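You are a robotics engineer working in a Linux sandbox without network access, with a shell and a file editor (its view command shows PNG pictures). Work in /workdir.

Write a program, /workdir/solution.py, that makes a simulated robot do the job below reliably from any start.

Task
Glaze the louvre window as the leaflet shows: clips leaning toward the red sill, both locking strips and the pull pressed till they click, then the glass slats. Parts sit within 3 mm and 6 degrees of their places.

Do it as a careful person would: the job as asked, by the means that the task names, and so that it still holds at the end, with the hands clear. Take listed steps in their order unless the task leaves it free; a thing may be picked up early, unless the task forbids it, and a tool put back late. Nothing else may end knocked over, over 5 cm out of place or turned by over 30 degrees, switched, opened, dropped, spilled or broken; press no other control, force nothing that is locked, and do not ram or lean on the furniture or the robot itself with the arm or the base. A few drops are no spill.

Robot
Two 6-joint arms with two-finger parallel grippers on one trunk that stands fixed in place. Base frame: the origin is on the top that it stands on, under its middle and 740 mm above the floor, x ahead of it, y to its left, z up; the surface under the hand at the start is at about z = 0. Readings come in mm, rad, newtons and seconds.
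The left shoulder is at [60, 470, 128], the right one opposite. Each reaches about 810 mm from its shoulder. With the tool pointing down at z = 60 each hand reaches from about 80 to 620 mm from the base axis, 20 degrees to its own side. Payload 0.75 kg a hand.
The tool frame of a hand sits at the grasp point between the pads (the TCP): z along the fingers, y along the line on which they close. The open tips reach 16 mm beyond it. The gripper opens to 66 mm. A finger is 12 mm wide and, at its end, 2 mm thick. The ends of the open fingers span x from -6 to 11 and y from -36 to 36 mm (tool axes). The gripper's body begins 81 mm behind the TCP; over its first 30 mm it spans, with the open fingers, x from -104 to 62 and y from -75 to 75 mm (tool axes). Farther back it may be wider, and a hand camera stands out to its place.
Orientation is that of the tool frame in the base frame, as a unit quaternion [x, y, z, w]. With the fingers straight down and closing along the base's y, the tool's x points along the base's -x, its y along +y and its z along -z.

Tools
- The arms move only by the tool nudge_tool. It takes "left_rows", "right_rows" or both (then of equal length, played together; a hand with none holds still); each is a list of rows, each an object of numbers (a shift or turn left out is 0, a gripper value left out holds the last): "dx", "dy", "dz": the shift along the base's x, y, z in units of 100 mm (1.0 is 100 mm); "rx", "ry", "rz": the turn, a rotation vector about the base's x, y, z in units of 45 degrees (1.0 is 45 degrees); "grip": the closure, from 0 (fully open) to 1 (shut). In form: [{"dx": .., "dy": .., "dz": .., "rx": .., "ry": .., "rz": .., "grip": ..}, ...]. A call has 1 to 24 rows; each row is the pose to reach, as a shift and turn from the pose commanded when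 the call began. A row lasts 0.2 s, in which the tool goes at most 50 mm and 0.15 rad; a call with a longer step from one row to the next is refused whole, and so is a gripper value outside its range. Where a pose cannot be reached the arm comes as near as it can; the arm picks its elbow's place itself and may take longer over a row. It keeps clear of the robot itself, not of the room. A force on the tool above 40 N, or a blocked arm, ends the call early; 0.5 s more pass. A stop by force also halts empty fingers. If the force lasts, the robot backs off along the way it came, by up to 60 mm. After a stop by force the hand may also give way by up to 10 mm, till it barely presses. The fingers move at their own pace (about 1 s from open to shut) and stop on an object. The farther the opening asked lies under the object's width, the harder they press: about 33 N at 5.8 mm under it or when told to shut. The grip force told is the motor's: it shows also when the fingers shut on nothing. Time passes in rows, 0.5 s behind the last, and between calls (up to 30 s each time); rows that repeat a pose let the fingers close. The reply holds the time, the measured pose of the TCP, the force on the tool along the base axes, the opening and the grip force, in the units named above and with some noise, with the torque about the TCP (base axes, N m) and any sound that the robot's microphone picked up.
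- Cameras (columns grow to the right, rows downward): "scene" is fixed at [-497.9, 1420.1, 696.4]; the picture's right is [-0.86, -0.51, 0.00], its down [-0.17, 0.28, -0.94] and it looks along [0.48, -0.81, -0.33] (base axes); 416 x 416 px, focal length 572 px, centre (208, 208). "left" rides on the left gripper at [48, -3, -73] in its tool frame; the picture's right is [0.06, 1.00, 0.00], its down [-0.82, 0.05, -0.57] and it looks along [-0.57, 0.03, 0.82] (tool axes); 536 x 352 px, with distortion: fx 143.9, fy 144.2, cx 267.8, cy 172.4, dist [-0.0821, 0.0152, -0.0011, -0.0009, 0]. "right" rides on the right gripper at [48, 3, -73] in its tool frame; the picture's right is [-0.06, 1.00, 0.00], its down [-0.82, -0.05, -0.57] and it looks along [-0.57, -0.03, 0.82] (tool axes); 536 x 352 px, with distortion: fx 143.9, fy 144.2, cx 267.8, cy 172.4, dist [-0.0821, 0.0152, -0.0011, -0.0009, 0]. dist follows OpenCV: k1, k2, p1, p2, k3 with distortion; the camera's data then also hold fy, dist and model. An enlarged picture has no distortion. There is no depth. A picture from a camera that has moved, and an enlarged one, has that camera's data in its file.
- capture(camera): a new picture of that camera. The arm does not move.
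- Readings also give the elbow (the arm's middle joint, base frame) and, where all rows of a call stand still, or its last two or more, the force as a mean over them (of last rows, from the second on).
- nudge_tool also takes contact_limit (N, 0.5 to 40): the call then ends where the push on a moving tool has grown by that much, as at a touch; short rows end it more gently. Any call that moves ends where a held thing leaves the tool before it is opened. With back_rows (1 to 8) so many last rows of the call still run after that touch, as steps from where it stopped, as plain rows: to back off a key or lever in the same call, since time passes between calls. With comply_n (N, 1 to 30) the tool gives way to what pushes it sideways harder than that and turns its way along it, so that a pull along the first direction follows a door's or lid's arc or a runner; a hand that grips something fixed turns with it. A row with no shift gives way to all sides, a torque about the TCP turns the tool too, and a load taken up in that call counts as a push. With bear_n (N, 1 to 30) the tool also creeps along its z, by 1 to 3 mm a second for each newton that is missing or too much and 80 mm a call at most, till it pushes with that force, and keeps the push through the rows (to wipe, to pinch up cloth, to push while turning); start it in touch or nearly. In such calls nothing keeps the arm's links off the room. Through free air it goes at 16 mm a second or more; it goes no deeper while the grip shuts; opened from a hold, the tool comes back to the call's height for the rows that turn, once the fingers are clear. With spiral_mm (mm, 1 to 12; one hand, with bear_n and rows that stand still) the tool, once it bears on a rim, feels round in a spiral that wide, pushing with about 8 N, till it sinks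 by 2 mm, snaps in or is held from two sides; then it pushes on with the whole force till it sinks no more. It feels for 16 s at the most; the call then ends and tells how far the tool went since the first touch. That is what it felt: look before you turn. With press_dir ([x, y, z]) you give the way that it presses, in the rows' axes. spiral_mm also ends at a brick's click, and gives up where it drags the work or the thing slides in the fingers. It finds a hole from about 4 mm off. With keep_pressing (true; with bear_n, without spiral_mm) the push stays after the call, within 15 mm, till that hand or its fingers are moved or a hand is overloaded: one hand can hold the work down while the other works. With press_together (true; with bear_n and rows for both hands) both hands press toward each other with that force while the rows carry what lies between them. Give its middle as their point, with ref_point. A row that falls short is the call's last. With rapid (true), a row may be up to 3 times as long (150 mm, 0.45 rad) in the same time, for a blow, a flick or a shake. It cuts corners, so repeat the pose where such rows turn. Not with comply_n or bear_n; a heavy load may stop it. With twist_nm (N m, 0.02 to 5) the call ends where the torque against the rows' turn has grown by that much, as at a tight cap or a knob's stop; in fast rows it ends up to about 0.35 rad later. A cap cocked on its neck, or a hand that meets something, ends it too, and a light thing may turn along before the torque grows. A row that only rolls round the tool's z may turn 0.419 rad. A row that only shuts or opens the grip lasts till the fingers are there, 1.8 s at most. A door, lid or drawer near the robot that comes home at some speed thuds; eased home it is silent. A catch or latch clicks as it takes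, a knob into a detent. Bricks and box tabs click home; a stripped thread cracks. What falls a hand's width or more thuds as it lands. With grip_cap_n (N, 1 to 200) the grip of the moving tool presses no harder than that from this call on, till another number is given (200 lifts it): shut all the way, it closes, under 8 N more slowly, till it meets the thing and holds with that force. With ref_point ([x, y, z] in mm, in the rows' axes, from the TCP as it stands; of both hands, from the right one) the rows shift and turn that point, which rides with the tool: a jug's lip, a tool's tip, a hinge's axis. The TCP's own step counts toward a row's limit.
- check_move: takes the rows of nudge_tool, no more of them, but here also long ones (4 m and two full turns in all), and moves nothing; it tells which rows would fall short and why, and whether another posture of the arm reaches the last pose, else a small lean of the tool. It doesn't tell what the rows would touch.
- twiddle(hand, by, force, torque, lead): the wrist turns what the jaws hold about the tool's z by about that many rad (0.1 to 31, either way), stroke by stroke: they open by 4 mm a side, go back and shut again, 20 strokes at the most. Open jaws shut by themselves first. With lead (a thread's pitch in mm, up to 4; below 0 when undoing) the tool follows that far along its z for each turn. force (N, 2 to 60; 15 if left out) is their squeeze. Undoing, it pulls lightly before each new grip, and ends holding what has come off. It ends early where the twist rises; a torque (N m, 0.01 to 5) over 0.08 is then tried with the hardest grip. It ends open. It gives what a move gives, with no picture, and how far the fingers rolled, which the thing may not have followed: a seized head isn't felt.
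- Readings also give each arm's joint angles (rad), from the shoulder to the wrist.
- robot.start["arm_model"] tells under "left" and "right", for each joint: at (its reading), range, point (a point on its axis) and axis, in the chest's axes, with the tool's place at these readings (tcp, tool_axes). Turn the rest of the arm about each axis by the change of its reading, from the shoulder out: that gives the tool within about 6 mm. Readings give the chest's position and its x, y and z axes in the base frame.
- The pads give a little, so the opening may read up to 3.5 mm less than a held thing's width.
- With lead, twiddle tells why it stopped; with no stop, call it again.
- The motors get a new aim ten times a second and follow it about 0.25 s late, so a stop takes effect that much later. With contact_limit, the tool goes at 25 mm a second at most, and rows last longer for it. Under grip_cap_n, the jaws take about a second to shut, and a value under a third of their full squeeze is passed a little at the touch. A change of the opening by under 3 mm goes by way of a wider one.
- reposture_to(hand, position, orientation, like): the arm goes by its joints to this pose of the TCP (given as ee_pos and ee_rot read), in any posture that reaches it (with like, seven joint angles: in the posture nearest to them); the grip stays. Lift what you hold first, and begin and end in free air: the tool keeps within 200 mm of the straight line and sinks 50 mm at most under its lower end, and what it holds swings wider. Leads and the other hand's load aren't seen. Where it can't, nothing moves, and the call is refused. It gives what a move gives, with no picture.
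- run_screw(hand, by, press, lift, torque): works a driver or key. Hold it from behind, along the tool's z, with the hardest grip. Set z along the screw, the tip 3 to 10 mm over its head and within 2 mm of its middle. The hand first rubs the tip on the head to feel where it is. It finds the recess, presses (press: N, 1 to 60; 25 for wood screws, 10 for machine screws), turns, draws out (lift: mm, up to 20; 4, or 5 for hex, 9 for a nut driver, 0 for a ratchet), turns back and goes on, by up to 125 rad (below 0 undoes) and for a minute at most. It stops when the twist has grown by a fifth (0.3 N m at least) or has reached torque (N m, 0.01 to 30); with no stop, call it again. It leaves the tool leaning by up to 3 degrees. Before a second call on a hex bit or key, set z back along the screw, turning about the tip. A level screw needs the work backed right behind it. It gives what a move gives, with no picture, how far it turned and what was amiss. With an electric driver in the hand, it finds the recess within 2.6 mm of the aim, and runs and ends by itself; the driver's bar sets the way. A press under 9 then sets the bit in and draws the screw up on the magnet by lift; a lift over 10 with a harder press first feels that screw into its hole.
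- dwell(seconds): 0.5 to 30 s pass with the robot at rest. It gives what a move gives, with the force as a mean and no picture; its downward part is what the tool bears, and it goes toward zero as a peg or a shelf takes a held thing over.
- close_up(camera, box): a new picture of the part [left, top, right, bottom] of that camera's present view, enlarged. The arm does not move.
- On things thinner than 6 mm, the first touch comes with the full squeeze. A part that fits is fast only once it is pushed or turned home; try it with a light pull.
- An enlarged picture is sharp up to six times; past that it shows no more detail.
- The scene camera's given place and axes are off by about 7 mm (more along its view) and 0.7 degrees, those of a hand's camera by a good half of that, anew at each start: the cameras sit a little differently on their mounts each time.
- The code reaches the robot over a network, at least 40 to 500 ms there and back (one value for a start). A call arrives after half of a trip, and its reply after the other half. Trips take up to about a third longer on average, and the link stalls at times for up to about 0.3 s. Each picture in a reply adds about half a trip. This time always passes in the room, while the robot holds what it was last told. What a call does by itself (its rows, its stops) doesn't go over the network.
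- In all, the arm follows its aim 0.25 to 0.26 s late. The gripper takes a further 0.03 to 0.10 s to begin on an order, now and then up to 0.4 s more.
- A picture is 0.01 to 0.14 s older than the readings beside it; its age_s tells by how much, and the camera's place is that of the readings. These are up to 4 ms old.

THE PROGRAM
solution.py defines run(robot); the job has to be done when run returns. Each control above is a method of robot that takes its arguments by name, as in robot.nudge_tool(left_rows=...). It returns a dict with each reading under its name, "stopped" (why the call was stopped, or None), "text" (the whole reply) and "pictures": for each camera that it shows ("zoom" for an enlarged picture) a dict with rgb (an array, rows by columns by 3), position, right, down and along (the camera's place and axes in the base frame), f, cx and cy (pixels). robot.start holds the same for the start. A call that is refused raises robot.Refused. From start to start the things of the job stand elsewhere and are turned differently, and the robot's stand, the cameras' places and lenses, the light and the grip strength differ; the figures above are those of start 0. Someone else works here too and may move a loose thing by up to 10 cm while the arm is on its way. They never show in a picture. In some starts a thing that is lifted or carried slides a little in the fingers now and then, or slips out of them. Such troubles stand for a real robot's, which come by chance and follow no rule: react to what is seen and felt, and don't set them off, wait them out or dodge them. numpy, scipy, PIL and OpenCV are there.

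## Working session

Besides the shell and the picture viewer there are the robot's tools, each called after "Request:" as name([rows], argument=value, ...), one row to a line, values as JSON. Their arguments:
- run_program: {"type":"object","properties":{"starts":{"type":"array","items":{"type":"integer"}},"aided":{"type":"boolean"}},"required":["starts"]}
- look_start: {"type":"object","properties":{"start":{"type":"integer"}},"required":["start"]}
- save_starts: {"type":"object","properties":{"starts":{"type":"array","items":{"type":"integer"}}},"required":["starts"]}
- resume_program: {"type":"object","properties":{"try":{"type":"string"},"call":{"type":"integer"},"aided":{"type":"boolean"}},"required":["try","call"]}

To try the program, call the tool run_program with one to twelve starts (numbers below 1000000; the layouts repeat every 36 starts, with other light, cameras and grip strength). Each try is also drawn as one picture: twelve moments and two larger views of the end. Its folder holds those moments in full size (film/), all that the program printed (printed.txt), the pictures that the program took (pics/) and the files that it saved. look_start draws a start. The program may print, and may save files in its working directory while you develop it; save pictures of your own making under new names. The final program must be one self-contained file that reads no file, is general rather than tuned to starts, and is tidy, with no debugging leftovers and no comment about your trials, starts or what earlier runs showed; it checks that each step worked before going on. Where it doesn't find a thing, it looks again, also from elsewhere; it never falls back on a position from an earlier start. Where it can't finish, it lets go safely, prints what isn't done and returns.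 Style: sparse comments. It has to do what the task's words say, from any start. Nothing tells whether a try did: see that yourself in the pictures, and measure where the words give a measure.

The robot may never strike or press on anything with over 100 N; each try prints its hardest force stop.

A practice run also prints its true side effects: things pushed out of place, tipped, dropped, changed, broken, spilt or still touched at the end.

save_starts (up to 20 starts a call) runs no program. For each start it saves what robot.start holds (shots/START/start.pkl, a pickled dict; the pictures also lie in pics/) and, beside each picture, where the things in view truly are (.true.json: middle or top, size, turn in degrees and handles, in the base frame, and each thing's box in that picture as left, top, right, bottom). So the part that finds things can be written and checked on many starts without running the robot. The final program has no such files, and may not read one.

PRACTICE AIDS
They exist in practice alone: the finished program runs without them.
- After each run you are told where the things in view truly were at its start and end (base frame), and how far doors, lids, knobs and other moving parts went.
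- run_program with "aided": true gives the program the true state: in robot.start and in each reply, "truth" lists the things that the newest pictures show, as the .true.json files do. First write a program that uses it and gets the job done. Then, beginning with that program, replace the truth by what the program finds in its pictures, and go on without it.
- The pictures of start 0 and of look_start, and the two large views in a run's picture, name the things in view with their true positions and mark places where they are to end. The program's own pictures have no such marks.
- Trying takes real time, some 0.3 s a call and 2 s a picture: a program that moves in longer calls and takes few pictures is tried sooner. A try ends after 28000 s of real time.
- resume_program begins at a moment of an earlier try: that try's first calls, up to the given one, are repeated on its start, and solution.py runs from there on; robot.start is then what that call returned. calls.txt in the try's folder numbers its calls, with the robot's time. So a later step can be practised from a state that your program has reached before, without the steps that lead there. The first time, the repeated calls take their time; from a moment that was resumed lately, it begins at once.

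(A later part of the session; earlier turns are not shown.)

```bash
cd /workdir; cat src/d_vision.py src/dz_find.py
```

```text
# ---------------------------------------------------------------- pictures

def ramp(value, zero, one):
    return np.clip((value - zero) / (one - zero), 0, 1)


# Colour classes, from lightness, blueness and greenness as logarithms relative to the table.
TINTS = {
    'top': lambda light, blue, green: ramp(blue, .35, .48) * ramp(green, .05, .02) * ramp(light, -.35, -.1),
    'red': lambda light, blue, green: ramp(green, -.1, -.2),
    'grey': lambda light, blue, green: ramp(blue, .12, .36) * ramp(green, .09, .05),
    'white': lambda light, blue, green: ramp(blue, .12, .32) * ramp(green, .09, .05) * ramp(light, -.25, .15),
    'paper': lambda light, blue, green: ramp(blue, .12, .3) * ramp(light, 1, .7),
    'wood': lambda light, blue, green: ramp(abs(blue), .14, .08),
    'pull': lambda light, blue, green: ramp(green - .3 * blue, .13, .22) * ramp(blue, 0, -.15),
    'slat': lambda light, blue, green: ramp(blue, .15, .3) * ramp(light + 10 * green, .5, .9),
    'strip': lambda light, blue, green: ramp(blue - 2 * green, 0, .16) * ramp(blue, .34, .22) * ramp(green, -.14, -.08),
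    'tan': lambda light, blue, green: ramp(3 * green - blue, .06, .18) * ramp(blue, -.5, -.35) * ramp(light, -.4, .1),
    'dark': lambda light, blue, green: ramp(light, .6, -1.2),
}


def lookup(image, uv, outside=0):
    flat = uv.reshape(-1, 2).astype(np.float32)
    grid = np.resize(flat, (len(flat) // 1000 + 1, 1000, 2))
    found = cv2.remap(image, grid, None, cv2.INTER_LINEAR, borderValue=(outside,) * 4)
    return found.reshape((-1,) + image.shape[2:])[:len(flat)].reshape(uv.shape[:-1] + image.shape[2:])


class Shot:
    """An enlarged picture of a hand's camera, with the joint values at that moment."""

    def __init__(self, arm, picture, q):
        self.arm, self.q, self.width = arm, q, arm.width
        self.rgb, self.f = picture['rgb'], float(picture['f'])
        self.centre = np.array([picture['cx'], picture['cy']]) - .5
        self.size = np.array(self.rgb.shape[1::-1])
        self.other = arm.other.q, arm.other.width
        self.cache = {}
        self.place()

    def place(self):
        self.camera = self.arm.tool(self.q) @ self.arm.mount
        self.cache.clear()

    def pixels(self, seen):
        return np.clip(self.centre + self.f * seen[..., :2] / np.maximum(seen[..., 2:], 1e-3), -2e4, 2e4)

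    def project(self, points):
        return self.pixels(apply(inv(self.camera), points))

    def rays(self, uv):
        uv = (np.asarray(uv, float) - self.centre) / self.f
        return unit(np.concatenate([uv, np.ones_like(uv[..., :1])], -1)) @ self.camera[:3, :3].T

    def on_plane(self, uv, z):
        rays = self.rays(uv)
        return self.camera[:3, 3] + rays * (z - self.camera[2, 3]) / np.minimum(rays[..., 2:], -1e-3)

    def silhouette(self, bodies, grow=0):
        mask = np.zeros(self.size[::-1], np.uint8)
        for solid, T in bodies:
            T = inv(self.camera) @ T
            for piece in solid.pieces:
                seen = apply(T, piece)
                front, back = seen[seen[:, 2] > 10], seen[seen[:, 2] <= 10]
                if len(front):
                    cuts = front + (back[:, None] - front) * ((front[:, 2] - 10) / (front[:, 2] - back[:, None, 2]))[..., None]
                    uv = self.pixels(np.r_[front, cuts.reshape(-1, 3)])
                    cv2.fillConvexPoly(mask, cv2.convexHull(np.int32(uv * 8)), 1, shift=3)
        return cv2.dilate(mask, np.ones((2 * grow + 1,) * 2, np.uint8)) > 0

    def free(self):
        """1 where the camera's own hand is not in the way."""
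        if 'free' not in self.cache:
            hand = hand_solid(round(self.width)), self.camera @ inv(self.arm.mount)
            self.cache['free'] = np.float32(~self.silhouette([hand], 2))
        return self.cache['free']

    def other_hand(self):
        return hand_solid(round(self.other[1])), self.arm.other.tool(self.other[0])

    def robot(self):
        """Where the arms, their feet and the camera's pole show."""
        if 'robot' not in self.cache:
            mask = np.uint8(self.silhouette([self.other_hand()] + STANDS, 2))
            for arm, q, last in ((self.arm, self.q, 9), (self.arm.other, self.other[0], None)):
                centres, radii = arm.balls(q)
                for centre, radius in zip(apply(inv(self.camera), centres[:last]), radii):
                    if centre[2] > radius:
                        uv = self.pixels(centre + radius * SPHERE)
                        cv2.fillConvexPoly(mask, cv2.convexHull(np.int32(uv)), 1)
            self.cache['robot'] = mask > 0
        return self.cache['robot']

    def smooth(self):
        if 'smooth' not in self.cache:
            self.cache['smooth'] = cv2.GaussianBlur(np.float32(self.rgb), (0, 0), .8)
        return self.cache['smooth']

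    def tint(self, name):
        if name not in self.cache:
            r, g, b = cv2.split(np.log(self.smooth() + 3) - np.float32(np.log(self.arm.table + 3)))
            self.cache[name] = np.uint8(255 * TINTS[name](g, b - r, g - (r + b) / 2))
        return self.cache[name] / np.float32(255)


def table_colour(shots):
    pixels = np.concatenate([shot.smooth()[:200:3, ::3].reshape(-1, 3) for shot in shots]) + 3
    tone = np.log(pixels)
    chroma = np.c_[tone[:, 0] - tone[:, 2], 3 * tone[:, 1] - 1.5 * (tone[:, 0] + tone[:, 2])]
    keep = (abs(chroma[:, 0] - .42) < .22) & (abs(pixels[:, 1] - 95) < 60)
    for reach in (.15, .1, .07):
        middle = np.median(chroma[keep], 0)
        keep = (norm(chroma - middle, axis=1) < reach) & (abs(pixels[:, 1] - 95) < 60)
    red, green = middle[0] / 2, middle[1] / 3
    return np.median(pixels[keep, 1]) * np.exp([red - green, 0, -red - green]) - 3


# ---------------------------------------------------------------- fitting shapes to edges

def edge_samples(solid, T, shot, camera, bodies, outer):
    """Edge points of the solid that the shot shows, their pixels and the edge normals there."""
    eye = apply(inv(T), camera[:3, 3])
    facing = [((eye - solid.at) * n).sum(1) > 0 for n in solid.normals]
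    rim = facing[0] != facing[1]
    k = np.flatnonzero(rim if outer else rim | (facing[0] & solid.sharp))
    view = inv(camera) @ T
    seen = apply(view, solid.at[k])
    uv, outward = shot.pixels(seen), unit(solid.normals[0] + solid.normals[1])[k]
    along = unit(shot.pixels(apply(view, solid.at[k] + .1 * solid.tangent[k])) - uv)
    normal = along[:, ::-1] * (1, -1)
    normal *= np.where(((shot.pixels(apply(view, solid.at[k] + .1 * outward)) - uv) * normal).sum(1) < 0, -1, 1)[:, None]
    keep = np.flatnonzero((lookup(shot.free(), uv) > .99) & (seen[:, 2] > 15))
    keep = keep[~solid.hides(solid.at[k[keep]] + .25 * outward[keep], eye)]
    cell = np.c_[uv[keep] // 4, np.arctan2(*normal[keep].T) // 1.6 + 4] @ [1e4, 10, 1]
    keep = keep[np.unique(cell, return_index=True)[1]]
    if outer:
        beyond = solid.at[k[keep]] + 1.5 * outward[keep]
        keep = keep[~solid.hides(beyond + 400 * unit(beyond - eye), eye)]
    for other, at in bodies + [shot.other_hand()]:
        keep = keep[~other.hides(apply(inv(at) @ T, solid.at[k[keep]] + .3 * outward[keep]), apply(inv(at), camera[:3, 3]))]
    return seen[keep], uv[keep], normal[keep]


def edge_peaks(shot, uv, normal, span, tint):
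    """Offsets along each normal of the strongest edges, and their strengths."""
    step = max(.5, span / 20)
    offsets = np.arange(-span - 3 * step, span + 3.1 * step, step)
    line = uv[:, None] + offsets[:, None] * normal[:, None]
    side = (normal[:, ::-1] * (1, -1))[:, None] * max(1.3, step)
    image = shot.tint(tint) if tint else shot.smooth()
    profile = (lookup(image, line - side) + lookup(image, line) + lookup(image, line + side)) / 3
    drop = profile[:, :-4] + profile[:, 1:-3] - profile[:, 3:-1] - profile[:, 4:]
    if tint:
        strength = drop / 1.2
    else:
        strength = norm(drop, axis=2) / (profile[:, 2:-2].mean(2) + 30) * 1.4
    free = lookup(shot.free(), line) > .99
    a, b, c = strength[:, :-2], strength[:, 1:-1], strength[:, 2:]
    peak = np.where((b >= a) & (b > c) & free[:, :-6] & free[:, 6:], b, 0).clip(0)
    place = offsets[3:-3] + step * .5 * (a - c) / np.minimum(a - 2 * b + c, -1e-6)
    best = np.argsort(-peak, 1)[:, :4]
    peak = np.take_along_axis(peak, best, 1)
    return np.where(peak > 0, np.take_along_axis(place, best, 1), 0), peak ** 2 / (peak ** 2 + .3 ** 2)


def fit(solid, T, shots, prior, pivot=None, loose=None, tint=None, bodies=(), starts=40):
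    """Fit a solid's pose to the edges in the shots.

    prior holds the deviations (or the covariance) of the pose in the axes of pivot; loose those of
    the cameras. Returns the pose, its quality and its covariance. The quality is the share of the edges
    that were found, and less if those that fix some one direction were not.
    """
    pivot = T @ shift(*solid.middle) if pivot is None else pivot
    n = 6 + (0 if loose is None else 6 * len(shots))
    cov = np.diag(np.resize(np.ones(6) if loose is None else loose, n) ** 2)
    cov[:6, :6] = np.diag(prior ** 2) if prior.ndim == 1 else prior
    stiff, root, x, scale = np.linalg.inv(cov), np.linalg.cholesky(cov), np.zeros(n), 1.
    coarse, fine = bool(tint), 0
    while fine < 2:
        moved = pivot @ twist(x[:6])
        rows = []
        for i, shot in enumerate(shots):
            camera = shot.camera if loose is None else shot.camera @ twist(x[6 + 6 * i:][:6])
            seen, uv, normal = edge_samples(solid, moved @ inv(pivot) @ T, shot, camera, list(bodies), coarse)
            slope = np.c_[normal, -(normal * seen[:, :2]).sum(1) / seen[:, 2]] * shot.f / seen[:, 2:]
            view = inv(moved) @ camera
            J, local = np.zeros((len(uv), n)), slope @ view[:3, :3].T
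            J[:, :6] = np.c_[slope @ (camera[:3, :3].T @ pivot[:3, :3]), np.cross(apply(view, seen), local)]
            if loose is not None:
                J[:, 6 + 6 * i:12 + 6 * i] = -np.c_[slope, np.cross(seen, slope)]
            rows.append((shot, uv, normal, J))
        J = np.concatenate([row[3] for row in rows])
        if len(J) < 12:
            return T, 0., cov[:6, :6]
        reach = 2.5 * scale * np.percentile(norm(J @ root, axis=1), 80)
        span = float(np.clip(reach, 3, 60))
        peaks = [edge_peaks(shot, uv, normal, span, tint if coarse else None) for shot, uv, normal, _ in rows if len(uv)]
        place, strength = (np.concatenate(p).astype(np.float32) for p in zip(*peaks))
        k = slice(None, None, 1 + len(J) // 300 if span > 3 else 1)
        J, place, strength = J[k], place[k], strength[k]
        steps = RNG.normal(size=(starts if span > 3 else 1, n)) @ root.T * scale * span / max(reach, 3)
        steps[0] = 0
        products = (J[:, :, None] * J[:, None]).reshape(len(J), -1)
        for sigma in np.geomspace(span / 3.5, max(.55, span / 14), 7):
            miss = place - np.float32(steps @ J.T)[..., None]
            vote = strength * np.exp(np.maximum(miss * miss * np.float32(-.5 / sigma ** 2), -30))
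            total = vote.sum(2)
            weight = .3 / (total + .3) / sigma ** 2
            info = ((total * weight) @ products).reshape(-1, n, n) + stiff
            score = .3 * np.log(total + .3).sum(1) - .5 * ((x + steps) @ stiff * (x + steps)).sum(1)
            pull = ((vote * miss).sum(2) * weight) @ J - (x + steps) @ stiff
            steps = steps + np.linalg.solve(info, pull[..., None])[..., 0]
        best = score.argmax()
        x = x + steps[best]
        fine += span == 3 and not coarse
        scale *= .35
        coarse = coarse and span > 16
    miss = place - (J @ steps[best])[:, None]
    found, ways = ((abs(miss) < 1) & (strength > .12)).any(1), unit(J[:, :3])
    shares = np.linalg.eigvals(np.linalg.solve(*(ways.T * weight @ ways + 2 * np.eye(3) for weight in (1, found))))
    quality = min(found.mean(), shares.real.min() + .2)
    return pivot @ twist(x[:6]) @ inv(pivot) @ T, quality, np.linalg.inv((info[best] - stiff) / 4 + stiff)[:6, :6]


# ---------------------------------------------------------------- maps of the table

class Chart:
    """A level grid over the table, filled from shots wherever no known body is in the way."""

    def __init__(self, shots, cell, bodies=(), robot=True):
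        self.shots, self.cell, self.levels = shots, cell, {}
        self.xy = np.stack(np.meshgrid(np.arange(-60., 780, cell), np.arange(-700., 660, cell)), -1)
        self.masks = [np.uint8(shot.free() * ~shot.silhouette(bodies, 2) * ~(shot.robot() & robot)) for shot in shots]

    def of(self, tint, z):
        """A colour class at this height; steep views count most."""
        if z not in self.levels:
            points = np.float32(np.dstack([self.xy, np.full(self.xy.shape[:2], z)]))
            self.levels = {z: []}
            for shot, mask in zip(self.shots, self.masks):
                uv = np.float32(shot.project(points.reshape(-1, 3)).reshape(self.xy.shape))
                steep = np.float32(unit(shot.camera[:3, 3] - points)[..., 2])
                self.levels[z].append((uv, lookup(mask, uv) * steep ** 4 * (steep > .42)))
        total = sum(lookup(shot.tint(tint), uv) * weight for shot, (uv, weight) in zip(self.shots, self.levels[z]))
        return total / (sum(weight for _, weight in self.levels[z]) + 1e-3)

    def match(self, layers, reach, yaws, allowed=1):
        """Best score and pose for (image, pattern) layers; a pattern is a function of x and y."""
        n = int(reach / self.cell)
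        x, y = np.meshgrid(*[np.arange(-n, n + 1) * self.cell] * 2)
        results = []
        for a in np.radians(yaws):
            u, v = x * np.cos(a) + y * np.sin(a), y * np.cos(a) - x * np.sin(a)
            scores = allowed * sum(cv2.filter2D(np.float32(image), -1, np.float32(pattern(u, v)),
                                                borderType=cv2.BORDER_CONSTANT) for image, pattern in layers)
            results.append((scores.max(), shift(*self.xy.reshape(-1, 2)[scores.argmax()]) @ spin(2, a)))
        return max(results, key=lambda result: result[0])

    def spot(self, image, solid, allowed, ring=12):
        """Best score and pose for the solid's plan, filled in the image and with nothing round it."""
        def pattern(x, y):
            gap = np.min([np.maximum(abs(x - (a + A) / 2) - (A - a) / 2, abs(y - (b + B) / 2) - (B - b) / 2)
                          for (a, b, _), (A, B, _) in ((piece.min(0), piece.max(0)) for piece in solid.pieces)], 0)
            return share(gap < 0) - share(abs(gap - 3 - ring / 2) < ring / 2)

        return self.match([(image, pattern)], solid.radius + ring + 6, np.arange(0, 180, 400 / solid.radius), allowed)

    def within(self, reach, point):
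        return norm(self.xy - point[:2], axis=2) < reach

    def table(self, margin):
        """1 within the table's outline, less a margin."""
        wood = cv2.morphologyEx(np.uint8(self.of('wood', 0) > .5), cv2.MORPH_OPEN, np.ones((7, 7), np.uint8))
        inside = np.zeros_like(wood)
        if wood.any():
            cv2.fillConvexPoly(inside, cv2.convexHull(cv2.findNonZero(wood)), 1)
        return cv2.erode(inside, np.ones((2 * int(margin / self.cell) + 1,) * 2, np.uint8))


def share(mask):
    return mask / max(mask.sum(), 1)


def spot_frame(shots, yaws=np.arange(0, 360, 6)):
    """Score and rough pose of the frame, from its grey top and its red sill."""
    def top(x, y):
        edge = np.maximum(abs(x) - 134, abs(y - 6) - 129)
        return share(abs(edge) < 13) - .5 * share(abs(edge - 38) < 10) - .5 * share(abs(edge + 45) < 20)

    def sill(x, y):
        return .8 * share((abs(x) < 150) & (abs(y + 142) < 10))

    chart = Chart(shots, 6)
    return chart.match([(cv2.GaussianBlur(chart.of(tint, FRAME_TOP), (0, 0), 1), pattern)
                        for tint, pattern in (('top', top), ('red', sill))], 250, yaws)


def find_mount(arm, shots):
    """Where the camera truly sits, from the outline of the open fingers."""
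    tip = [(x, y, 16) for x in (-1.5, 8.4) for y in (0, .8)]
    cuts = [[(x, y, z) for x in (-1.5 - .351 * (16 - z), 8.4 + .212 * (16 - z))
             for y in (.094 * (16 - z), .8 + .402 * (16 - z))] for z in (-18, -40)]
    pieces = [(np.array(p) + (0, shots[0].width / 2, 0)) * (1, s, 1) for p in (tip + cuts[0], cuts[0] + cuts[1])
              for s in (-1, 1)]
    fingers = Solid(pieces, 1.5)
    near = fingers.at[:, 2] > -17
    fingers.at, fingers.tangent, fingers.sharp = fingers.at[near], fingers.tangent[near], np.zeros(near.sum(), bool)
    fingers.normals = [n[near] for n in fingers.normals]
    mean = copy(shots[0])
    mean.rgb = np.exp(np.mean([np.log(shot.rgb + 20.) for shot in shots], 0)) - 20
    mean.camera = shift(z=-2000) @ arm.given_mount
    mean.cache = {'free': np.ones(mean.size[::-1], np.float32)}
    T, quality, _ = fit(fingers, shift(z=-2000), [mean], spread((5, 4, 6), .15), mean.camera, tint='dark', starts=200)
    return inv(T) @ mean.camera, quality


# ---------------------------------------------------------------- finding things

GOOD_FIT, FAIR_FIT = .62, .5
LOW_THINGS = (TRAY, STRIP_RACK, PULL_RACK, SLAT_RACK)


def tall(bodies):
    return [body for body in bodies if body[0] not in LOW_THINGS]


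def best_shots(shots, solid, T, bodies, count):
    """The shots that show most of a solid from nearest by."""
    points, scores = apply(T, solid.at[::1 + len(solid.at) // 60]), []
    for shot in shots:
        eye, seen = shot.camera[:3, 3], lookup(shot.free(), shot.project(points))
        for other, at in tall(bodies) + STANDS + [shot.other_hand()]:
            seen *= ~other.hides(apply(inv(at), points), apply(inv(at), eye))
        scores.append(seen.mean() ** 2 * unit(eye - points.mean(0))[2] / norm(eye - points.mean(0)))
    return [shots[k] for k in np.argsort(scores)[::-1][:count] if scores[k] >= .2 * max(scores)]


def spot_leaflet(shots, bodies):
    def band(z):
        def pattern(x, y):
            y = y - .577 * (z - 8)
            inside = (abs(x) < 200) & (abs(y - 25) < 20)
            return (share(inside) - .5 * share((abs(abs(x) - 240) < 20) & (abs(y - 25) < 20))
                    - (z < 20) * share((abs(x) < 200) & (abs(y + 20) < 15)))
        return chart.of('paper', z), pattern

    chart = Chart(shots, 6, bodies)
    score, T = chart.match([band(8), band(120)], 290, np.arange(-165, -14, 3))
    views = best_shots(shots, BOARD, T, bodies, 5)
    return score, fit(BOARD, T, views, spread((8, 8, .1), (.1, .1, 2)), T, spread(1.5, .3), 'paper', bodies)[0]


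def spot_holder(solid, shots, bodies):
    """Score and pose of the tray or of a rack."""
    chart = Chart(shots, 3, bodies)
    allowed = chart.table(20) * ~np.any([chart.within(other.radius * .8, T[:, 3]) for other, T in bodies
                                         if other in LOW_THINGS + (FRAME,)], 0)
    score, T = chart.spot(chart.of('tan', 4 if solid is TRAY else solid.high[2]), solid, allowed)
    doubt = spread((3, 3, .1), (.1, .1, 250 / solid.radius))
    return score, fit(solid, T, best_shots(shots, solid, T, bodies, 3), doubt, T, spread(1.5, .3), bodies=bodies)[0]


def spot_part(kind, shots, bodies, near):
    """Score and rough pose of the likeliest part of this kind that the bodies do not account for."""
    chart = Chart(shots, 3, tall(bodies), kind is not SLAT)
    allowed = chart.table(12 + kind.solid.radius / 4)
    if near is not None:
        allowed = allowed * chart.within(220, near)
    if kind is SLAT:
        score, T = chart.spot(np.min([chart.of('slat', z) for z in (45, 68, 90)], 0), kind.solid, allowed, 24)
        return score, T @ shift(z=51)
    if kind is STRIP:
        score, T = chart.spot(chart.of('strip', 21), kind.solid, allowed)
        return score, T @ shift(z=9)
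    image = chart.of('pull' if kind is PULL else 'grey', 14) * allowed
    if kind is not PULL:
        pale = cv2.GaussianBlur(chart.of('white', 14), (0, 0), 4) / (cv2.GaussianBlur(image, (0, 0), 4) + 1e-3)
        image = image * ((pale > .3) == (kind is WHITE))
    scores = cv2.GaussianBlur(np.float32(image), (0, 0), kind.solid.radius / 3 / chart.cell)
    return scores.max(), shift(*chart.xy.reshape(-1, 2)[scores.argmax()], 13) @ shift(*-kind.centre)


def cover_search(kind, shots, centre, bodies):
    """Some poses near a centre in which the part's silhouette covers its colour, each with its score."""
    maps = []
    for shot in shots:
        image = 2 * shot.tint('pull' if kind is PULL else 'grey') - 1
        others = shot.silhouette(tall(bodies), 1) | shot.robot()
        maps.append(np.where(others, np.minimum(image, 0) / 2, image) * shot.free())
    middle = shift(*kind.centre)

    def cover(T, blur):
        total = 0
        for shot, image in zip(shots, maps):
            view = np.float32(inv(shot.camera) @ T)
            k = (unit(apply(inv(view @ middle), np.zeros(3))) @ kind.views.T).argmax(-1)
            sigma = blur * shot.f / max(np.median(view[..., 2, 3]), 50)
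            found = lookup(cv2.GaussianBlur(image, (0, 0), sigma), shot.pixels(apply(view, kind.patches[k])))
            total = total + found.mean(-1) * kind.areas[k]
        return total / len(shots)

    turns = Rotation.from_quat(RNG.normal(size=(4000, 4))).as_matrix()
    T = pose(turns, centre + RNG.normal(size=(4000, 3)) * 4) @ inv(middle)
    T = T[np.argsort(-cover(T, 3))[:60]]
    for scale in np.geomspace(1, .15, 12):
        steps = RNG.normal(size=(len(T), 16, 6)) * spread(4, 9) * scale * RNG.random((len(T), 16, 1))
        steps[:, 0] = 0
        tries = T[:, None] @ middle @ twist(steps) @ inv(middle)
        scores = cover(tries, .5 + 2 * scale)
        T, scores = tries[np.arange(len(T)), scores.argmax(1)], scores.max(1)
    chosen = []
    for k in np.argsort(-scores):
        if len(chosen) < 5 and scores[k] > scores.max() - .25 and all(kind.apart(T[k], other) > 9 for other, _ in chosen):
            chosen.append((T[k], scores[k]))
    return chosen


def seek(kind, shots, rough, bodies):
    """Pose of a part that lies about here, in whatever way, and the quality of the fit."""
    doubt = kind.doubt(2, 4)
    if kind is SLAT:
        guesses, doubt = [(rough, 0)], spread((6, 3, 2), (1.5, .7, 2))
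    elif kind is STRIP:
        level = shift(*rough[:2, 3]) @ spin(2, np.arctan2(-rough[0, 1], rough[1, 1]))
        guesses = [(level @ shift(z=z) @ ry(roll) @ shift(z=-6), bonus)
                   for z, roll, bonus in ((20, 0, .04), (14, 0, .04), (6, 180, 0), (10, 90, -.06), (10, -90, -.06),
                                          (11, 45, -.06), (11, -45, -.06))]
        doubt = spread((2.5, 6, 2), (2, 1.5, 1.5))
    else:
        guesses = cover_search(kind, shots, apply(rough, kind.centre), bodies)
    results = []
    for slide in (0, 18, -18, 36, -36, 54, -54) if kind.long else (0,):
        for guess, bonus in guesses:
            guess = guess @ shift(*slide * unit(kind.tips[-1] - kind.tips[0]))
            T, quality, _ = fit(kind.solid, guess, shots, doubt, loose=spread(1.2, .25), bodies=bodies)
            sunk = max(0, -apply(T, kind.solid.corners)[:, 2].min() - 3)
            results.append((quality + bonus / 2 - .02 * sunk, T, quality))
        _, T, quality = max(results, key=lambda result: result[0])
        if not .25 < quality < GOOD_FIT + .08:
            break
        guesses = [(T, 0)] if slide == 0 else guesses
    return T, quality


def find_part(kind, shots, bodies, near=None):
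    """Pose of one more part of this kind, or None."""
    best, tried = (.45, None), []
    for _ in range(3):
        score, rough = spot_part(kind, shots, bodies + tried, near)
        if score < .15:
            break
        T, quality = seek(kind, best_shots(shots, kind.solid, rough, bodies, 3), rough, bodies)
        LOG('   find', kind.name, '%.2f %.2f' % (score, quality), apply(T, kind.solid.middle).round())
        best = max(best, (quality, T), key=lambda found: found[0])
        if quality > GOOD_FIT:
            break
        tried.append((Solid([box(*zip(kind.solid.low - 8, kind.solid.high + 8))]), rough))
    return best[1]
```

```bash
cd /workdir; cat src/e_arm.py src/f_rig.py
```

```text
# ---------------------------------------------------------------- the arms

# How far a joint trails its command: fixed, by its load, by friction, and by friction under load.
LAG = np.array([(0, 0, -5.7, 0), (0, 2.8, -3, -1.2), (0, 2.9, -2, -1.3),
                (0, 11, -2.7, -2.5), (0, 4, -1.7, -2.5), (0, 0, -5.3, 0)]) * 1e-3
LAG_DOUBT = np.array([(1, 0, 1.5, 0), (1.5, .4, 1.5, .3), (2, .6, 2, .4),
                      (1, 2, 1, 1), (1, 1.5, 1, 1), (1, 0, 1.5, 0)])[..., None] ** 2 * np.eye(4) * 1e-6
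LINK_BALLS = ((1, (0, 0, 0), 60), (1, (0, 0, 100), 35), (1, (0, 0, 160), 35), (1, (0, 0, 220), 40),
              (1, (20, 0, 285), 60), (2, (0, 0, 0), 55), (2, (0, 0, 60), 35), (2, (0, 0, 110), 30),
              (2, (0, 0, 160), 36), (2, (0, 0, 205), 38), (2, (0, 0, 255), 40), (2, (0, 0, 300), 42))
OPEN = 66.


class Arm:
    """One arm: its readings, its calibration and its motion."""

    def __init__(self, rig, name):
        self.rig, self.name, self.side = rig, name, 1 if name == 'left' else -1
        along = unit([-.5735, .034 * self.side, .8182])
        down = unit(np.cross(along, [.0595 * self.side, 1, 0]))
        self.given_mount = pose(np.c_[np.cross(down, along), down, along], [47.7, -2.8 * self.side, -73.1])
        self.mount = self.given_mount
        self.errors = np.zeros(23)
        self.lag, self.lag_doubt = LAG, LAG_DOUBT
        self.camera_offsets = []
        self.aim = self.held = self.table = self.way_out = None
        self.update()
        self.sighted = self.q

    @property
    def other(self):
        return self.rig.arms[self.side > 0]

    @property
    def width(self):
        return self.rig.reading[self.name + '_gripper_width']

    def update(self):
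        """Joint values, made finer by the reading of the tool's pose."""
        reading, s = self.rig.reading, self.side
        q = np.array(reading[self.name + '_joint angles'])[[0, 1, 3, 4, 5, 6]] * [-s, 1, 1, -s, 1, -s]
        T = pose(Rotation.from_quat(reading[self.name + '_ee_rot']).as_matrix(), reading[self.name + '_ee_pos'])
        F, J, weight = forward(s, q), jacobian(s, q), spread(.1, .06) ** -2
        miss = np.r_[T[:3, 3] - F[:3, 3], untwist(T @ inv(F))[3:]]
        self.q = q + np.linalg.solve(J.T * weight @ J + np.eye(6) * 4e6, J.T @ (weight * miss))

    def corrections(self, q, errors):
        """Joint offsets and flex, and the pose error of the arm's foot."""
        flex = np.r_[0, errors[6:11]] if errors.ndim == 1 else np.c_[np.zeros(len(errors)), errors[:, 6:11]]
        foot = pose(p=shoulder(self.side))
        return errors[..., :6] + flex * gravity(self.side, q), foot @ twist(errors[..., 11:17]) @ inv(foot)

    def tool(self, q=None, errors=None):
        """True pose of the tool at these joint readings."""
        q = self.q if q is None else q
        errors = self.errors if errors is None else errors
        offsets, foot = self.corrections(q, errors)
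        return foot @ forward(self.side, q + offsets) @ twist(errors[..., 17:])

    def solve(self, T):
        """Joint readings at which the tool truly has this pose."""
        q = inverse(self.side, inv(self.corrections(self.q, self.errors)[1]) @ T @ inv(twist(self.errors[17:])))
        return q - self.corrections(q, self.errors)[0]

    def balls(self, q, width=None, held=None):
        hand = hand_balls(self.width if width is None else width)
        if held:
            part, grip = held
            hand = np.r_[hand, np.c_[apply(grip, part.balls[:, :3]), part.balls[:, 3]]]
        links = chain(self.side, q + self.errors[:6])
        centres = [apply(links[..., k, :, :], [at]) for k, at, _ in LINK_BALLS]
        centres.append(apply(self.tool(q), hand[:, :3]))
        return np.concatenate(centres, -2), np.r_[[r for *_, r in LINK_BALLS], hand[:, 3]]

    def room(self, q, bodies, width=None, held=None, alone=False):
        """Gap (up to 30 mm) to the bodies and to the other arm; negative out of reach."""
        centres, radii = self.balls(q, width, held)
        gap = clearance(centres[..., 4:, :], radii[4:], bodies + FIXTURES)
        first = len(LINK_BALLS)
        gap = np.minimum(gap, ball_gap(centres[..., :5, :], radii[:5], centres[..., first - 1:, :], radii[first - 1:]))
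        if not alone:
            gap = np.minimum(gap, ball_gap(centres, radii, *self.other.balls(self.other.q, held=self.other.held)))
        return np.where(slack(q) > 0, gap, -99)

    def sync(self):
        """Make the commanded pose known again by naming it outright."""
        aim = self.aim_for(self.q, np.zeros(6))
        T = forward(self.side, aim)
        self.rig.call('reposture_to', hand=self.name, position=T[:3, 3].tolist(),
                      orientation=Rotation.from_matrix(T[:3, :3]).as_quat().tolist())
        self.aim = aim

    def loads(self, q, way):
        torque = gravity(self.side, q, self.held[0].mass if self.held else 0)
        return np.stack(np.broadcast_arrays(1., torque, way, way * abs(torque)), -1)

    def aim_for(self, q, way):
        """Command that makes up for sag and for friction in joints that move this way."""
        return q - (self.loads(q, way) * self.lag).sum(-1)

    def play(self, aims, opening=None, **options):
        """Command these joint values, one to a row."""
        rows = [self.aim]
        for aim in aims:
            a, b = forward(self.side, np.array([rows[-1], aim]))
            n = int(max(norm(a[:3, 3] - b[:3, 3]) / 47, angle(a, b) / 8.2)) + 1
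            rows += list(np.linspace(rows[-1], aim, n + 1)[1:])
        rows = np.array(rows[1:])
        grip = {} if opening is None else {'grip': float(np.clip(1 - opening / OPEN, 0, 1))}
        while len(rows):
            start, T = forward(self.side, self.aim), forward(self.side, rows[:24])
            T = T[:np.r_[angle(T, start) > 160, True].argmax()]
            steps = np.c_[(T[:, :3, 3] - start[:3, 3]) / 100, untwist(T @ inv(start))[:, 3:] / (np.pi / 4)]
            steps = [dict(zip(('dx', 'dy', 'dz', 'rx', 'ry', 'rz'), step), **grip) for step in steps.tolist()]
            reply = self.rig.call('nudge_tool', **{self.name + '_rows': steps}, **options)
            self.aim, rows = rows[len(T) - 1], rows[len(T):]
            if reply['stopped'] or 'out of reach' in reply['text']:
                self.sync()
                self.other.sync()
                raise Trouble(f"the {self.name} arm stopped: {reply['stopped'] or 'out of reach'}")

    def follow(self, path, pace=1., opening=None):
        """Run along a joint path, easing in and out of each leg."""
        aims = []
        for a, b in zip(path, path[1:]):
            T = forward(self.side, np.linspace(a, b, 30))
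            length = np.r_[0, np.maximum(norm(np.diff(T[:, :3, 3], axis=0), axis=1) / 45,
                                         angle(T[1:], T[:-1]) / 7.8).cumsum()] / pace + np.arange(30) * 1e-6
            ease = min(1., length[-1] / 2)
            marks = np.r_[ease * .5, np.linspace(ease, length[-1] - ease, int(length[-1] - 2 * ease) + 2)[1:],
                          length[-1] - ease * .3, length[-1]][-2 if length[-1] < .7 else 0:]
            share = np.interp(marks, length, np.linspace(0, 1, 30))
            aims += list(self.aim_for(a + share[:, None] * (b - a), np.clip((b - a) / .004, -1, 1)))
        self.play(aims + aims[-1:], opening)
        self.learn(b, np.clip((b - a) / .004, -1, 1))

    def glide(self, *targets, step=4., opening=None, free=True):
        """Move in straight lines through these poses of the tool; in free air, learn from the miss."""
        q, here, aims = self.q, self.tool(), []
        for T in targets:
            change = untwist(inv(here) @ T)
            n = int(max(norm(change[:3]), 120 * norm(change[3:])) / step) + 1
            path = np.r_[[q], self.solve(here @ twist(np.linspace(0, 1, n + 1)[1:, None] * change))]
            if slack(path[1:]).min() < -.06 or abs(np.diff(path, axis=0)).max() > .4:
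                raise Trouble(f'the {self.name} arm does not reach')
            ways = np.clip(np.diff(path, axis=0) * n / .0015, -1, 1)
            aims += list(self.aim_for(path[1:], ways))
            q, here = path[-1], T
        self.play(aims + aims[-1:], opening)
        if free:
            self.learn(q, ways[-1])

    def learn(self, q, way):
        miss, loads = self.q - q, self.loads(q, way)
        cross = (self.lag_doubt @ loads[..., None])[..., 0]
        gain = cross * ((abs(way) > .99) * (abs(miss) < .02) / ((cross * loads).sum(1) + 1e-5))[:, None]
        self.lag = self.lag + gain * miss[:, None]
        self.lag_doubt = self.lag_doubt - gain[:, :, None] * cross[:, None] + .005 * LAG_DOUBT

    def settle(self, T, points, tolerance, tries=4):
        """Glide to a pose, and again until these points of the tool are near enough to their places."""
        for _ in range(tries):
            self.glide(T)
            if norm(apply(self.tool(), points) - apply(T, points), axis=-1).max() < tolerance:
                break

    def back_off(self):
        """Leave close quarters by the way that was noted for it."""
        T, self.way_out = self.way_out, None
        if T is not None:
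            self.glide(T, step=7, free=False)

    def fingers(self, opening):
        self.play([self.aim] * 2, opening)

    def route(self, goal, bodies):
        """A collision-free joint path, by way of one or two other postures if need be."""
        def room(q):
            return self.room(q, bodies, held=self.held)

        ends = np.array([self.q, goal])
        allowed = np.minimum(room(ends) - 1.5, 18)

        def free(a, b):
            n = int(abs(b - a) @ [40, 40, 35, 15, 20, 8]) + 3
            q = np.linspace(a, b, n)[1:-1]
            away = (abs(q[:, None] - ends) @ [400, 400, 350, 150, 200, 80])
            need = np.minimum((allowed + .08 * away).min(1), 18)
            return all((room(q[k::4]) > need[k::4]).all() for k in range(min(4, len(q))))

        if free(*ends):
            return list(ends)
        tools = self.tool(ends)
        near = [self.solve(shift(z=up) @ tools @ shift(z=-back))
                for up, back in ((40, 0), (0, 50), (90, 0), (50, 50), (160, 0), (110, 70), (240, 0))]
        vias = np.r_[np.concatenate(near), [self.rest(), (near[4][0] + near[4][1]) / 2]]
        for attempt in range(3):
            if attempt:
                extra = ends[0] + RNG.random((40, 1)) * (ends[1] - ends[0]) + RNG.normal(size=(40, 6)) * .3 * attempt
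                vias = np.r_[vias, extra - [0, .25, .1, 0, 0, 0]]
            vias = vias[room(vias) > 12]
            checked = {}

            def leg(i, j):
                if (i, j) not in checked:
                    checked[i, j] = free(nodes[i], nodes[j])
                return checked[i, j]

            nodes = np.r_[ends, vias]
            cost = (abs(nodes[:, None] - nodes) * [2, 2, 2, 1, 1, 1]).max(-1) + .3
            options = [(0, i, 1) for i in range(2, len(nodes))]
            options += [(0, i, j, 1) for i, j in product(range(2, len(nodes)), repeat=2) if i != j]
            for option in sorted(options, key=lambda o: cost[o[:-1], o[1:]].sum()):
                if len(checked) > 150:
                    break
                if leg(*option[:2]) and leg(*option[-2:]) and leg(*option[1:3]):
                    return list(nodes[list(option)])
        raise Trouble(f'no free path for the {self.name} arm')

    def go(self, q, bodies, opening=None):
        self.way_out = None
        self.follow(self.route(q, bodies), .6 if self.held and self.held[0].mass > .1 else 1, opening)

    def facing(self, eye, target, roll, slant=7):
        """Joint values that put the camera at eye and the target above the fingertips in its picture."""
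        ahead = unit(np.subtract(target, eye))
        side = unit(np.cross(ahead, -rz(roll)[..., :3, 0]))
        T = pose(np.stack([np.cross(side, ahead), side, ahead], -1), eye) @ ry(slant)
        return self.solve(T @ shift(*-self.mount[:3, 3]))

    def viewpoint(self, points, distance, bodies, dislike, hiding):
        """A free posture that shows the points from about this far; dislike rates directions to the eye."""
        target, n = points.mean(0), 4000
        toward = unit(RNG.normal(size=(n, 3)))
        toward[:, 2] = abs(toward[:, 2])
        far = np.exp(abs(RNG.normal(size=n)) * .5)
        eyes = target + toward * (distance * far)[:, None]
        q = self.facing(eyes, target, RNG.uniform(0, 360, n), RNG.uniform(0, 20, n))
        cost = dislike(toward) + 1.5 * np.log(far) + .25 * (abs(q - self.q) * [2, 2, 2, 1, 1, 1]).max(1)
        order, best = np.flatnonzero(slack(q) > .04), []
        order = order[np.argsort(cost[order])]
        for first in range(0, len(order), 60):
            if len(best) < 40:
                k = order[first:first + 60]
                best += list(k[self.room(q[k], bodies) > 20])
        if not best:
            raise Trouble(f'the {self.name} camera has no viewpoint')
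        centres, radii = self.other.balls(self.other.q)
        for k in best:
            tool = self.tool(q[k])
            seen = apply(inv(tool @ self.mount), points)
            hidden = (abs(seen[:, :2]) > seen[:, 2:] * (1.4, 1.15)).any(1)
            for solid, T in hiding + [(hand_solid(round(OPEN)), tool)]:
                hidden |= solid.hides(apply(inv(T), points), apply(inv(T), eyes[k]))
            ray, offset = unit(eyes[k] - points), centres[:, None] - points
            along = np.clip((offset * ray).sum(2), 0, norm(eyes[k] - target))
            hidden |= (norm(offset - along[..., None] * ray, axis=2) < radii[:, None]).any(0)
            cost[k] += 5 * hidden.mean()
        return q[min(best, key=lambda k: cost[k])]

    def rest(self, turn=.1):
        return np.array([turn * self.side, -.55, 1.75, 0, 1.6, 0])


# ---------------------------------------------------------------- the robot and its calibration

# Per arm: joint offsets, joint flex, pose of its foot, and a rest that changes with the posture.
ARM_ERRORS = np.r_[.03, .025, .025, .05, .05, .05, .0008, .001, .005, .005, 1e-5, spread(3, .5), spread(.7, .17)]
WIDE_BOX = (90, 0, 446, 234)


class Rig:
    """The robot, with a Kalman filter over the arms' errors and the places of the frame and the tray."""

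    def __init__(self, robot):
        self.robot, self.reading = robot, robot.start
        self.arms = [Arm(self, 'left'), Arm(self, 'right')]
        self.cov, self.marks, self.clicks = None, [np.eye(4), np.eye(4)], 0
        self.lens = {name: {k: v for k, v in picture.items() if k != 'rgb'}
                     for name, picture in robot.start['pictures'].items()}

    def ask(self, tool, **arguments):
        try:
            reply = getattr(self.robot, tool)(**arguments)
        except self.robot.Refused as refusal:
            raise Trouble(f'{tool} was refused: {refusal}') from None
        self.clicks += bool(re.search('heard:.*(snap|click)', reply['text']))
        return reply

    def call(self, tool, **arguments):
        self.reading = self.ask(tool, **arguments)
        for arm in self.arms:
            arm.update()
        return self.reading

    def snap(self, arm, points=None, margin=8):
        """A picture of the wide view, or enlarged to hold these points."""
        window = WIDE_BOX
        if points is not None:
            seen, lens = apply(inv(arm.tool() @ arm.mount), points), self.lens[arm.name]
            xy = np.clip(seen[:, :2] / np.maximum(seen[:, 2:], 1), -1.5, 1.5)
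            r2 = (xy * xy).sum(1, keepdims=True)
            uv = xy * (1 + r2 * (lens['dist'][0] + r2 * lens['dist'][1])) * lens['f'] + (lens['cx'], lens['cy'])
            half = np.clip(np.ptp(uv, axis=0) / 2 + margin, (40, 26), (200, 130))
            middle = np.clip((uv.min(0) + uv.max(0)) / 2, half, (536, 352) - half)
            window = np.r_[middle - half, middle + half].round(1)
        picture = self.ask('close_up', camera=arm.name, box=[float(v) for v in window])['pictures']['zoom']
        return self.shot(arm, picture)

    def shot(self, arm, picture):
        R = Rotation.from_matrix(np.c_[picture['right'], picture['down'], picture['along']]).as_matrix()
        T = pose(R, picture['position']) @ inv(arm.given_mount)
        arm.camera_offsets.append(T[:3, 3] - forward(arm.side, arm.q)[:3, 3])
        arm.q = inverse(arm.side, shift(*-np.median(arm.camera_offsets, 0)) @ T)
        return Shot(arm, picture, arm.q)

    @property
    def frame(self):
        return self.marks[0]

    def doubt(self, mm, degrees, anew=None, mark=0):
        k = slice(46 + 3 * mark, 49 + 3 * mark)
        if anew is not None:
            self.marks[mark] = anew
            self.cov[k], self.cov[:, k] = 0, 0
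        self.cov[k, k] += np.diag([mm, mm, np.radians(degrees)]) ** 2

    def sight(self, shot, solid=FRAME, bodies=(), guess=None):
        """Fit the frame or the tray in a shot and learn from it; tells whether it was there."""
        arm, mark = shot.arm, int(solid is TRAY)
        first, place = 0 if arm.side > 0 else 23, self.marks[mark]
        own, rest = np.r_[first:first + 23, 46 + 3 * mark:49 + 3 * mark], slice(first + 17, first + 23)
        kept = np.exp(-abs(shot.q - arm.sighted) @ [3, 3, 3, 1.5, 1.5, 1])
        arm.sighted = shot.q
        arm.errors[17:] *= kept
        self.cov[rest] *= kept
        self.cov[:, rest] *= kept
        self.cov[rest, rest] += np.diag(ARM_ERRORS[17:] ** 2 * (1.02 - kept ** 2))
        shot.place()
        before = shot.camera

        def moved(T, change):
            return shift(change[..., 0], change[..., 1]) @ T @ spin(2, change[..., 2])

        def view(change):
            """How the thing would seem moved, about the camera, after this change of state."""
            camera = arm.tool(shot.q, arm.errors + change[..., :23]) @ arm.mount
            return untwist(inv(camera) @ moved(place, change[..., 23:]) @ inv(place) @ before)

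        H = view(np.eye(26) * 1e-5).T / 1e-5
        cross = self.cov[:, own] @ H.T
        expected = H @ cross[own]
        if guess is None:
            T, quality, left = fit(solid, place, [shot], expected, before, bodies=bodies)
        else:
            guess = fit(FRAME_FACE, guess, [shot], spread((8, 8, 12), 2.5), tint='top', bodies=bodies, starts=100)[0]
            T, quality, left = fit(solid, guess, [shot], spread(3, .6), bodies=bodies)
            left = adjoint(inv(before) @ guess @ shift(*solid.middle), left)
        measured, change = untwist(inv(before) @ T @ inv(place) @ before), np.zeros(len(self.cov))
        self.last = quality, measured, expected + left
        if quality < .58 or measured @ np.linalg.solve(expected + left, measured) > 45:
            return False
        gain = cross @ np.linalg.inv(expected if guess is None else expected + left)
        for _ in range(4):
            change = gain @ (measured - view(change[own]) + H @ change[own])
        self.cov -= gain @ (expected - left if guess is None else expected + left) @ gain.T
        for k, each in enumerate(self.arms):
            each.errors = each.errors + change[23 * k:23 * k + 23]
        self.marks = [moved(T, step) for T, step in zip(self.marks, change[46:].reshape(2, 3))]
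        shot.place()
        return True

    def calibrate(self, shots):
        """Camera mounts, the arms' errors and the frame's place from the first pictures."""
        self.cov = np.diag(np.r_[ARM_ERRORS, ARM_ERRORS, np.ones(6)] ** 2)
        for arm in self.arms:
            own = [shot for shot in shots if shot.arm is arm]
            arm.table, arm.errors = table_colour(own), np.zeros(23)
            arm.mount, quality = find_mount(arm, own)
            if quality < .5:
                arm.mount = arm.given_mount
                raise Trouble(f'the {arm.name} camera does not make out its fingers')
        used = self.find_frame(shots)
        if min(sum(shot.arm is arm for shot in used) for arm in self.arms) < 2:
            raise Trouble('the frame was not made out well enough')

    def find_frame(self, shots, fitted=()):
        """Find the frame anywhere in these shots; gives those in which it was measured."""
        for shot in shots:
            shot.place()
        score, frame = max((spot_frame([shot]) for shot in shots), key=lambda found: found[0])
        if score < .45:
            raise Trouble('the frame is not in sight')
        self.doubt(40, 8, frame)
        yaws = np.degrees(np.arctan2(frame[1, 0], frame[0, 0])) + np.arange(-12, 13, 4)
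        spotted = sorted(((*spot_frame([shot], yaws), shot) for shot in shots), key=lambda found: -found[0])
        used = []
        for score, guess, shot in spotted:
            before = shot.camera
            shot.place()
            guess = shot.camera @ inv(before) @ guess
            if score > .3 and norm(guess[:3, 3] - self.frame[:3, 3]) < 110:
                if self.sight(shot, FRAME, [(solid, guess @ T) for solid, T in fitted], guess):
                    used.append(shot)
        if not used:
            raise Trouble('the frame was not made out')
        bodies = [(solid, self.frame @ T) for solid, T in fitted]
        return used + [shot for shot in shots if shot not in used and self.sight(shot, FRAME, bodies)]
```

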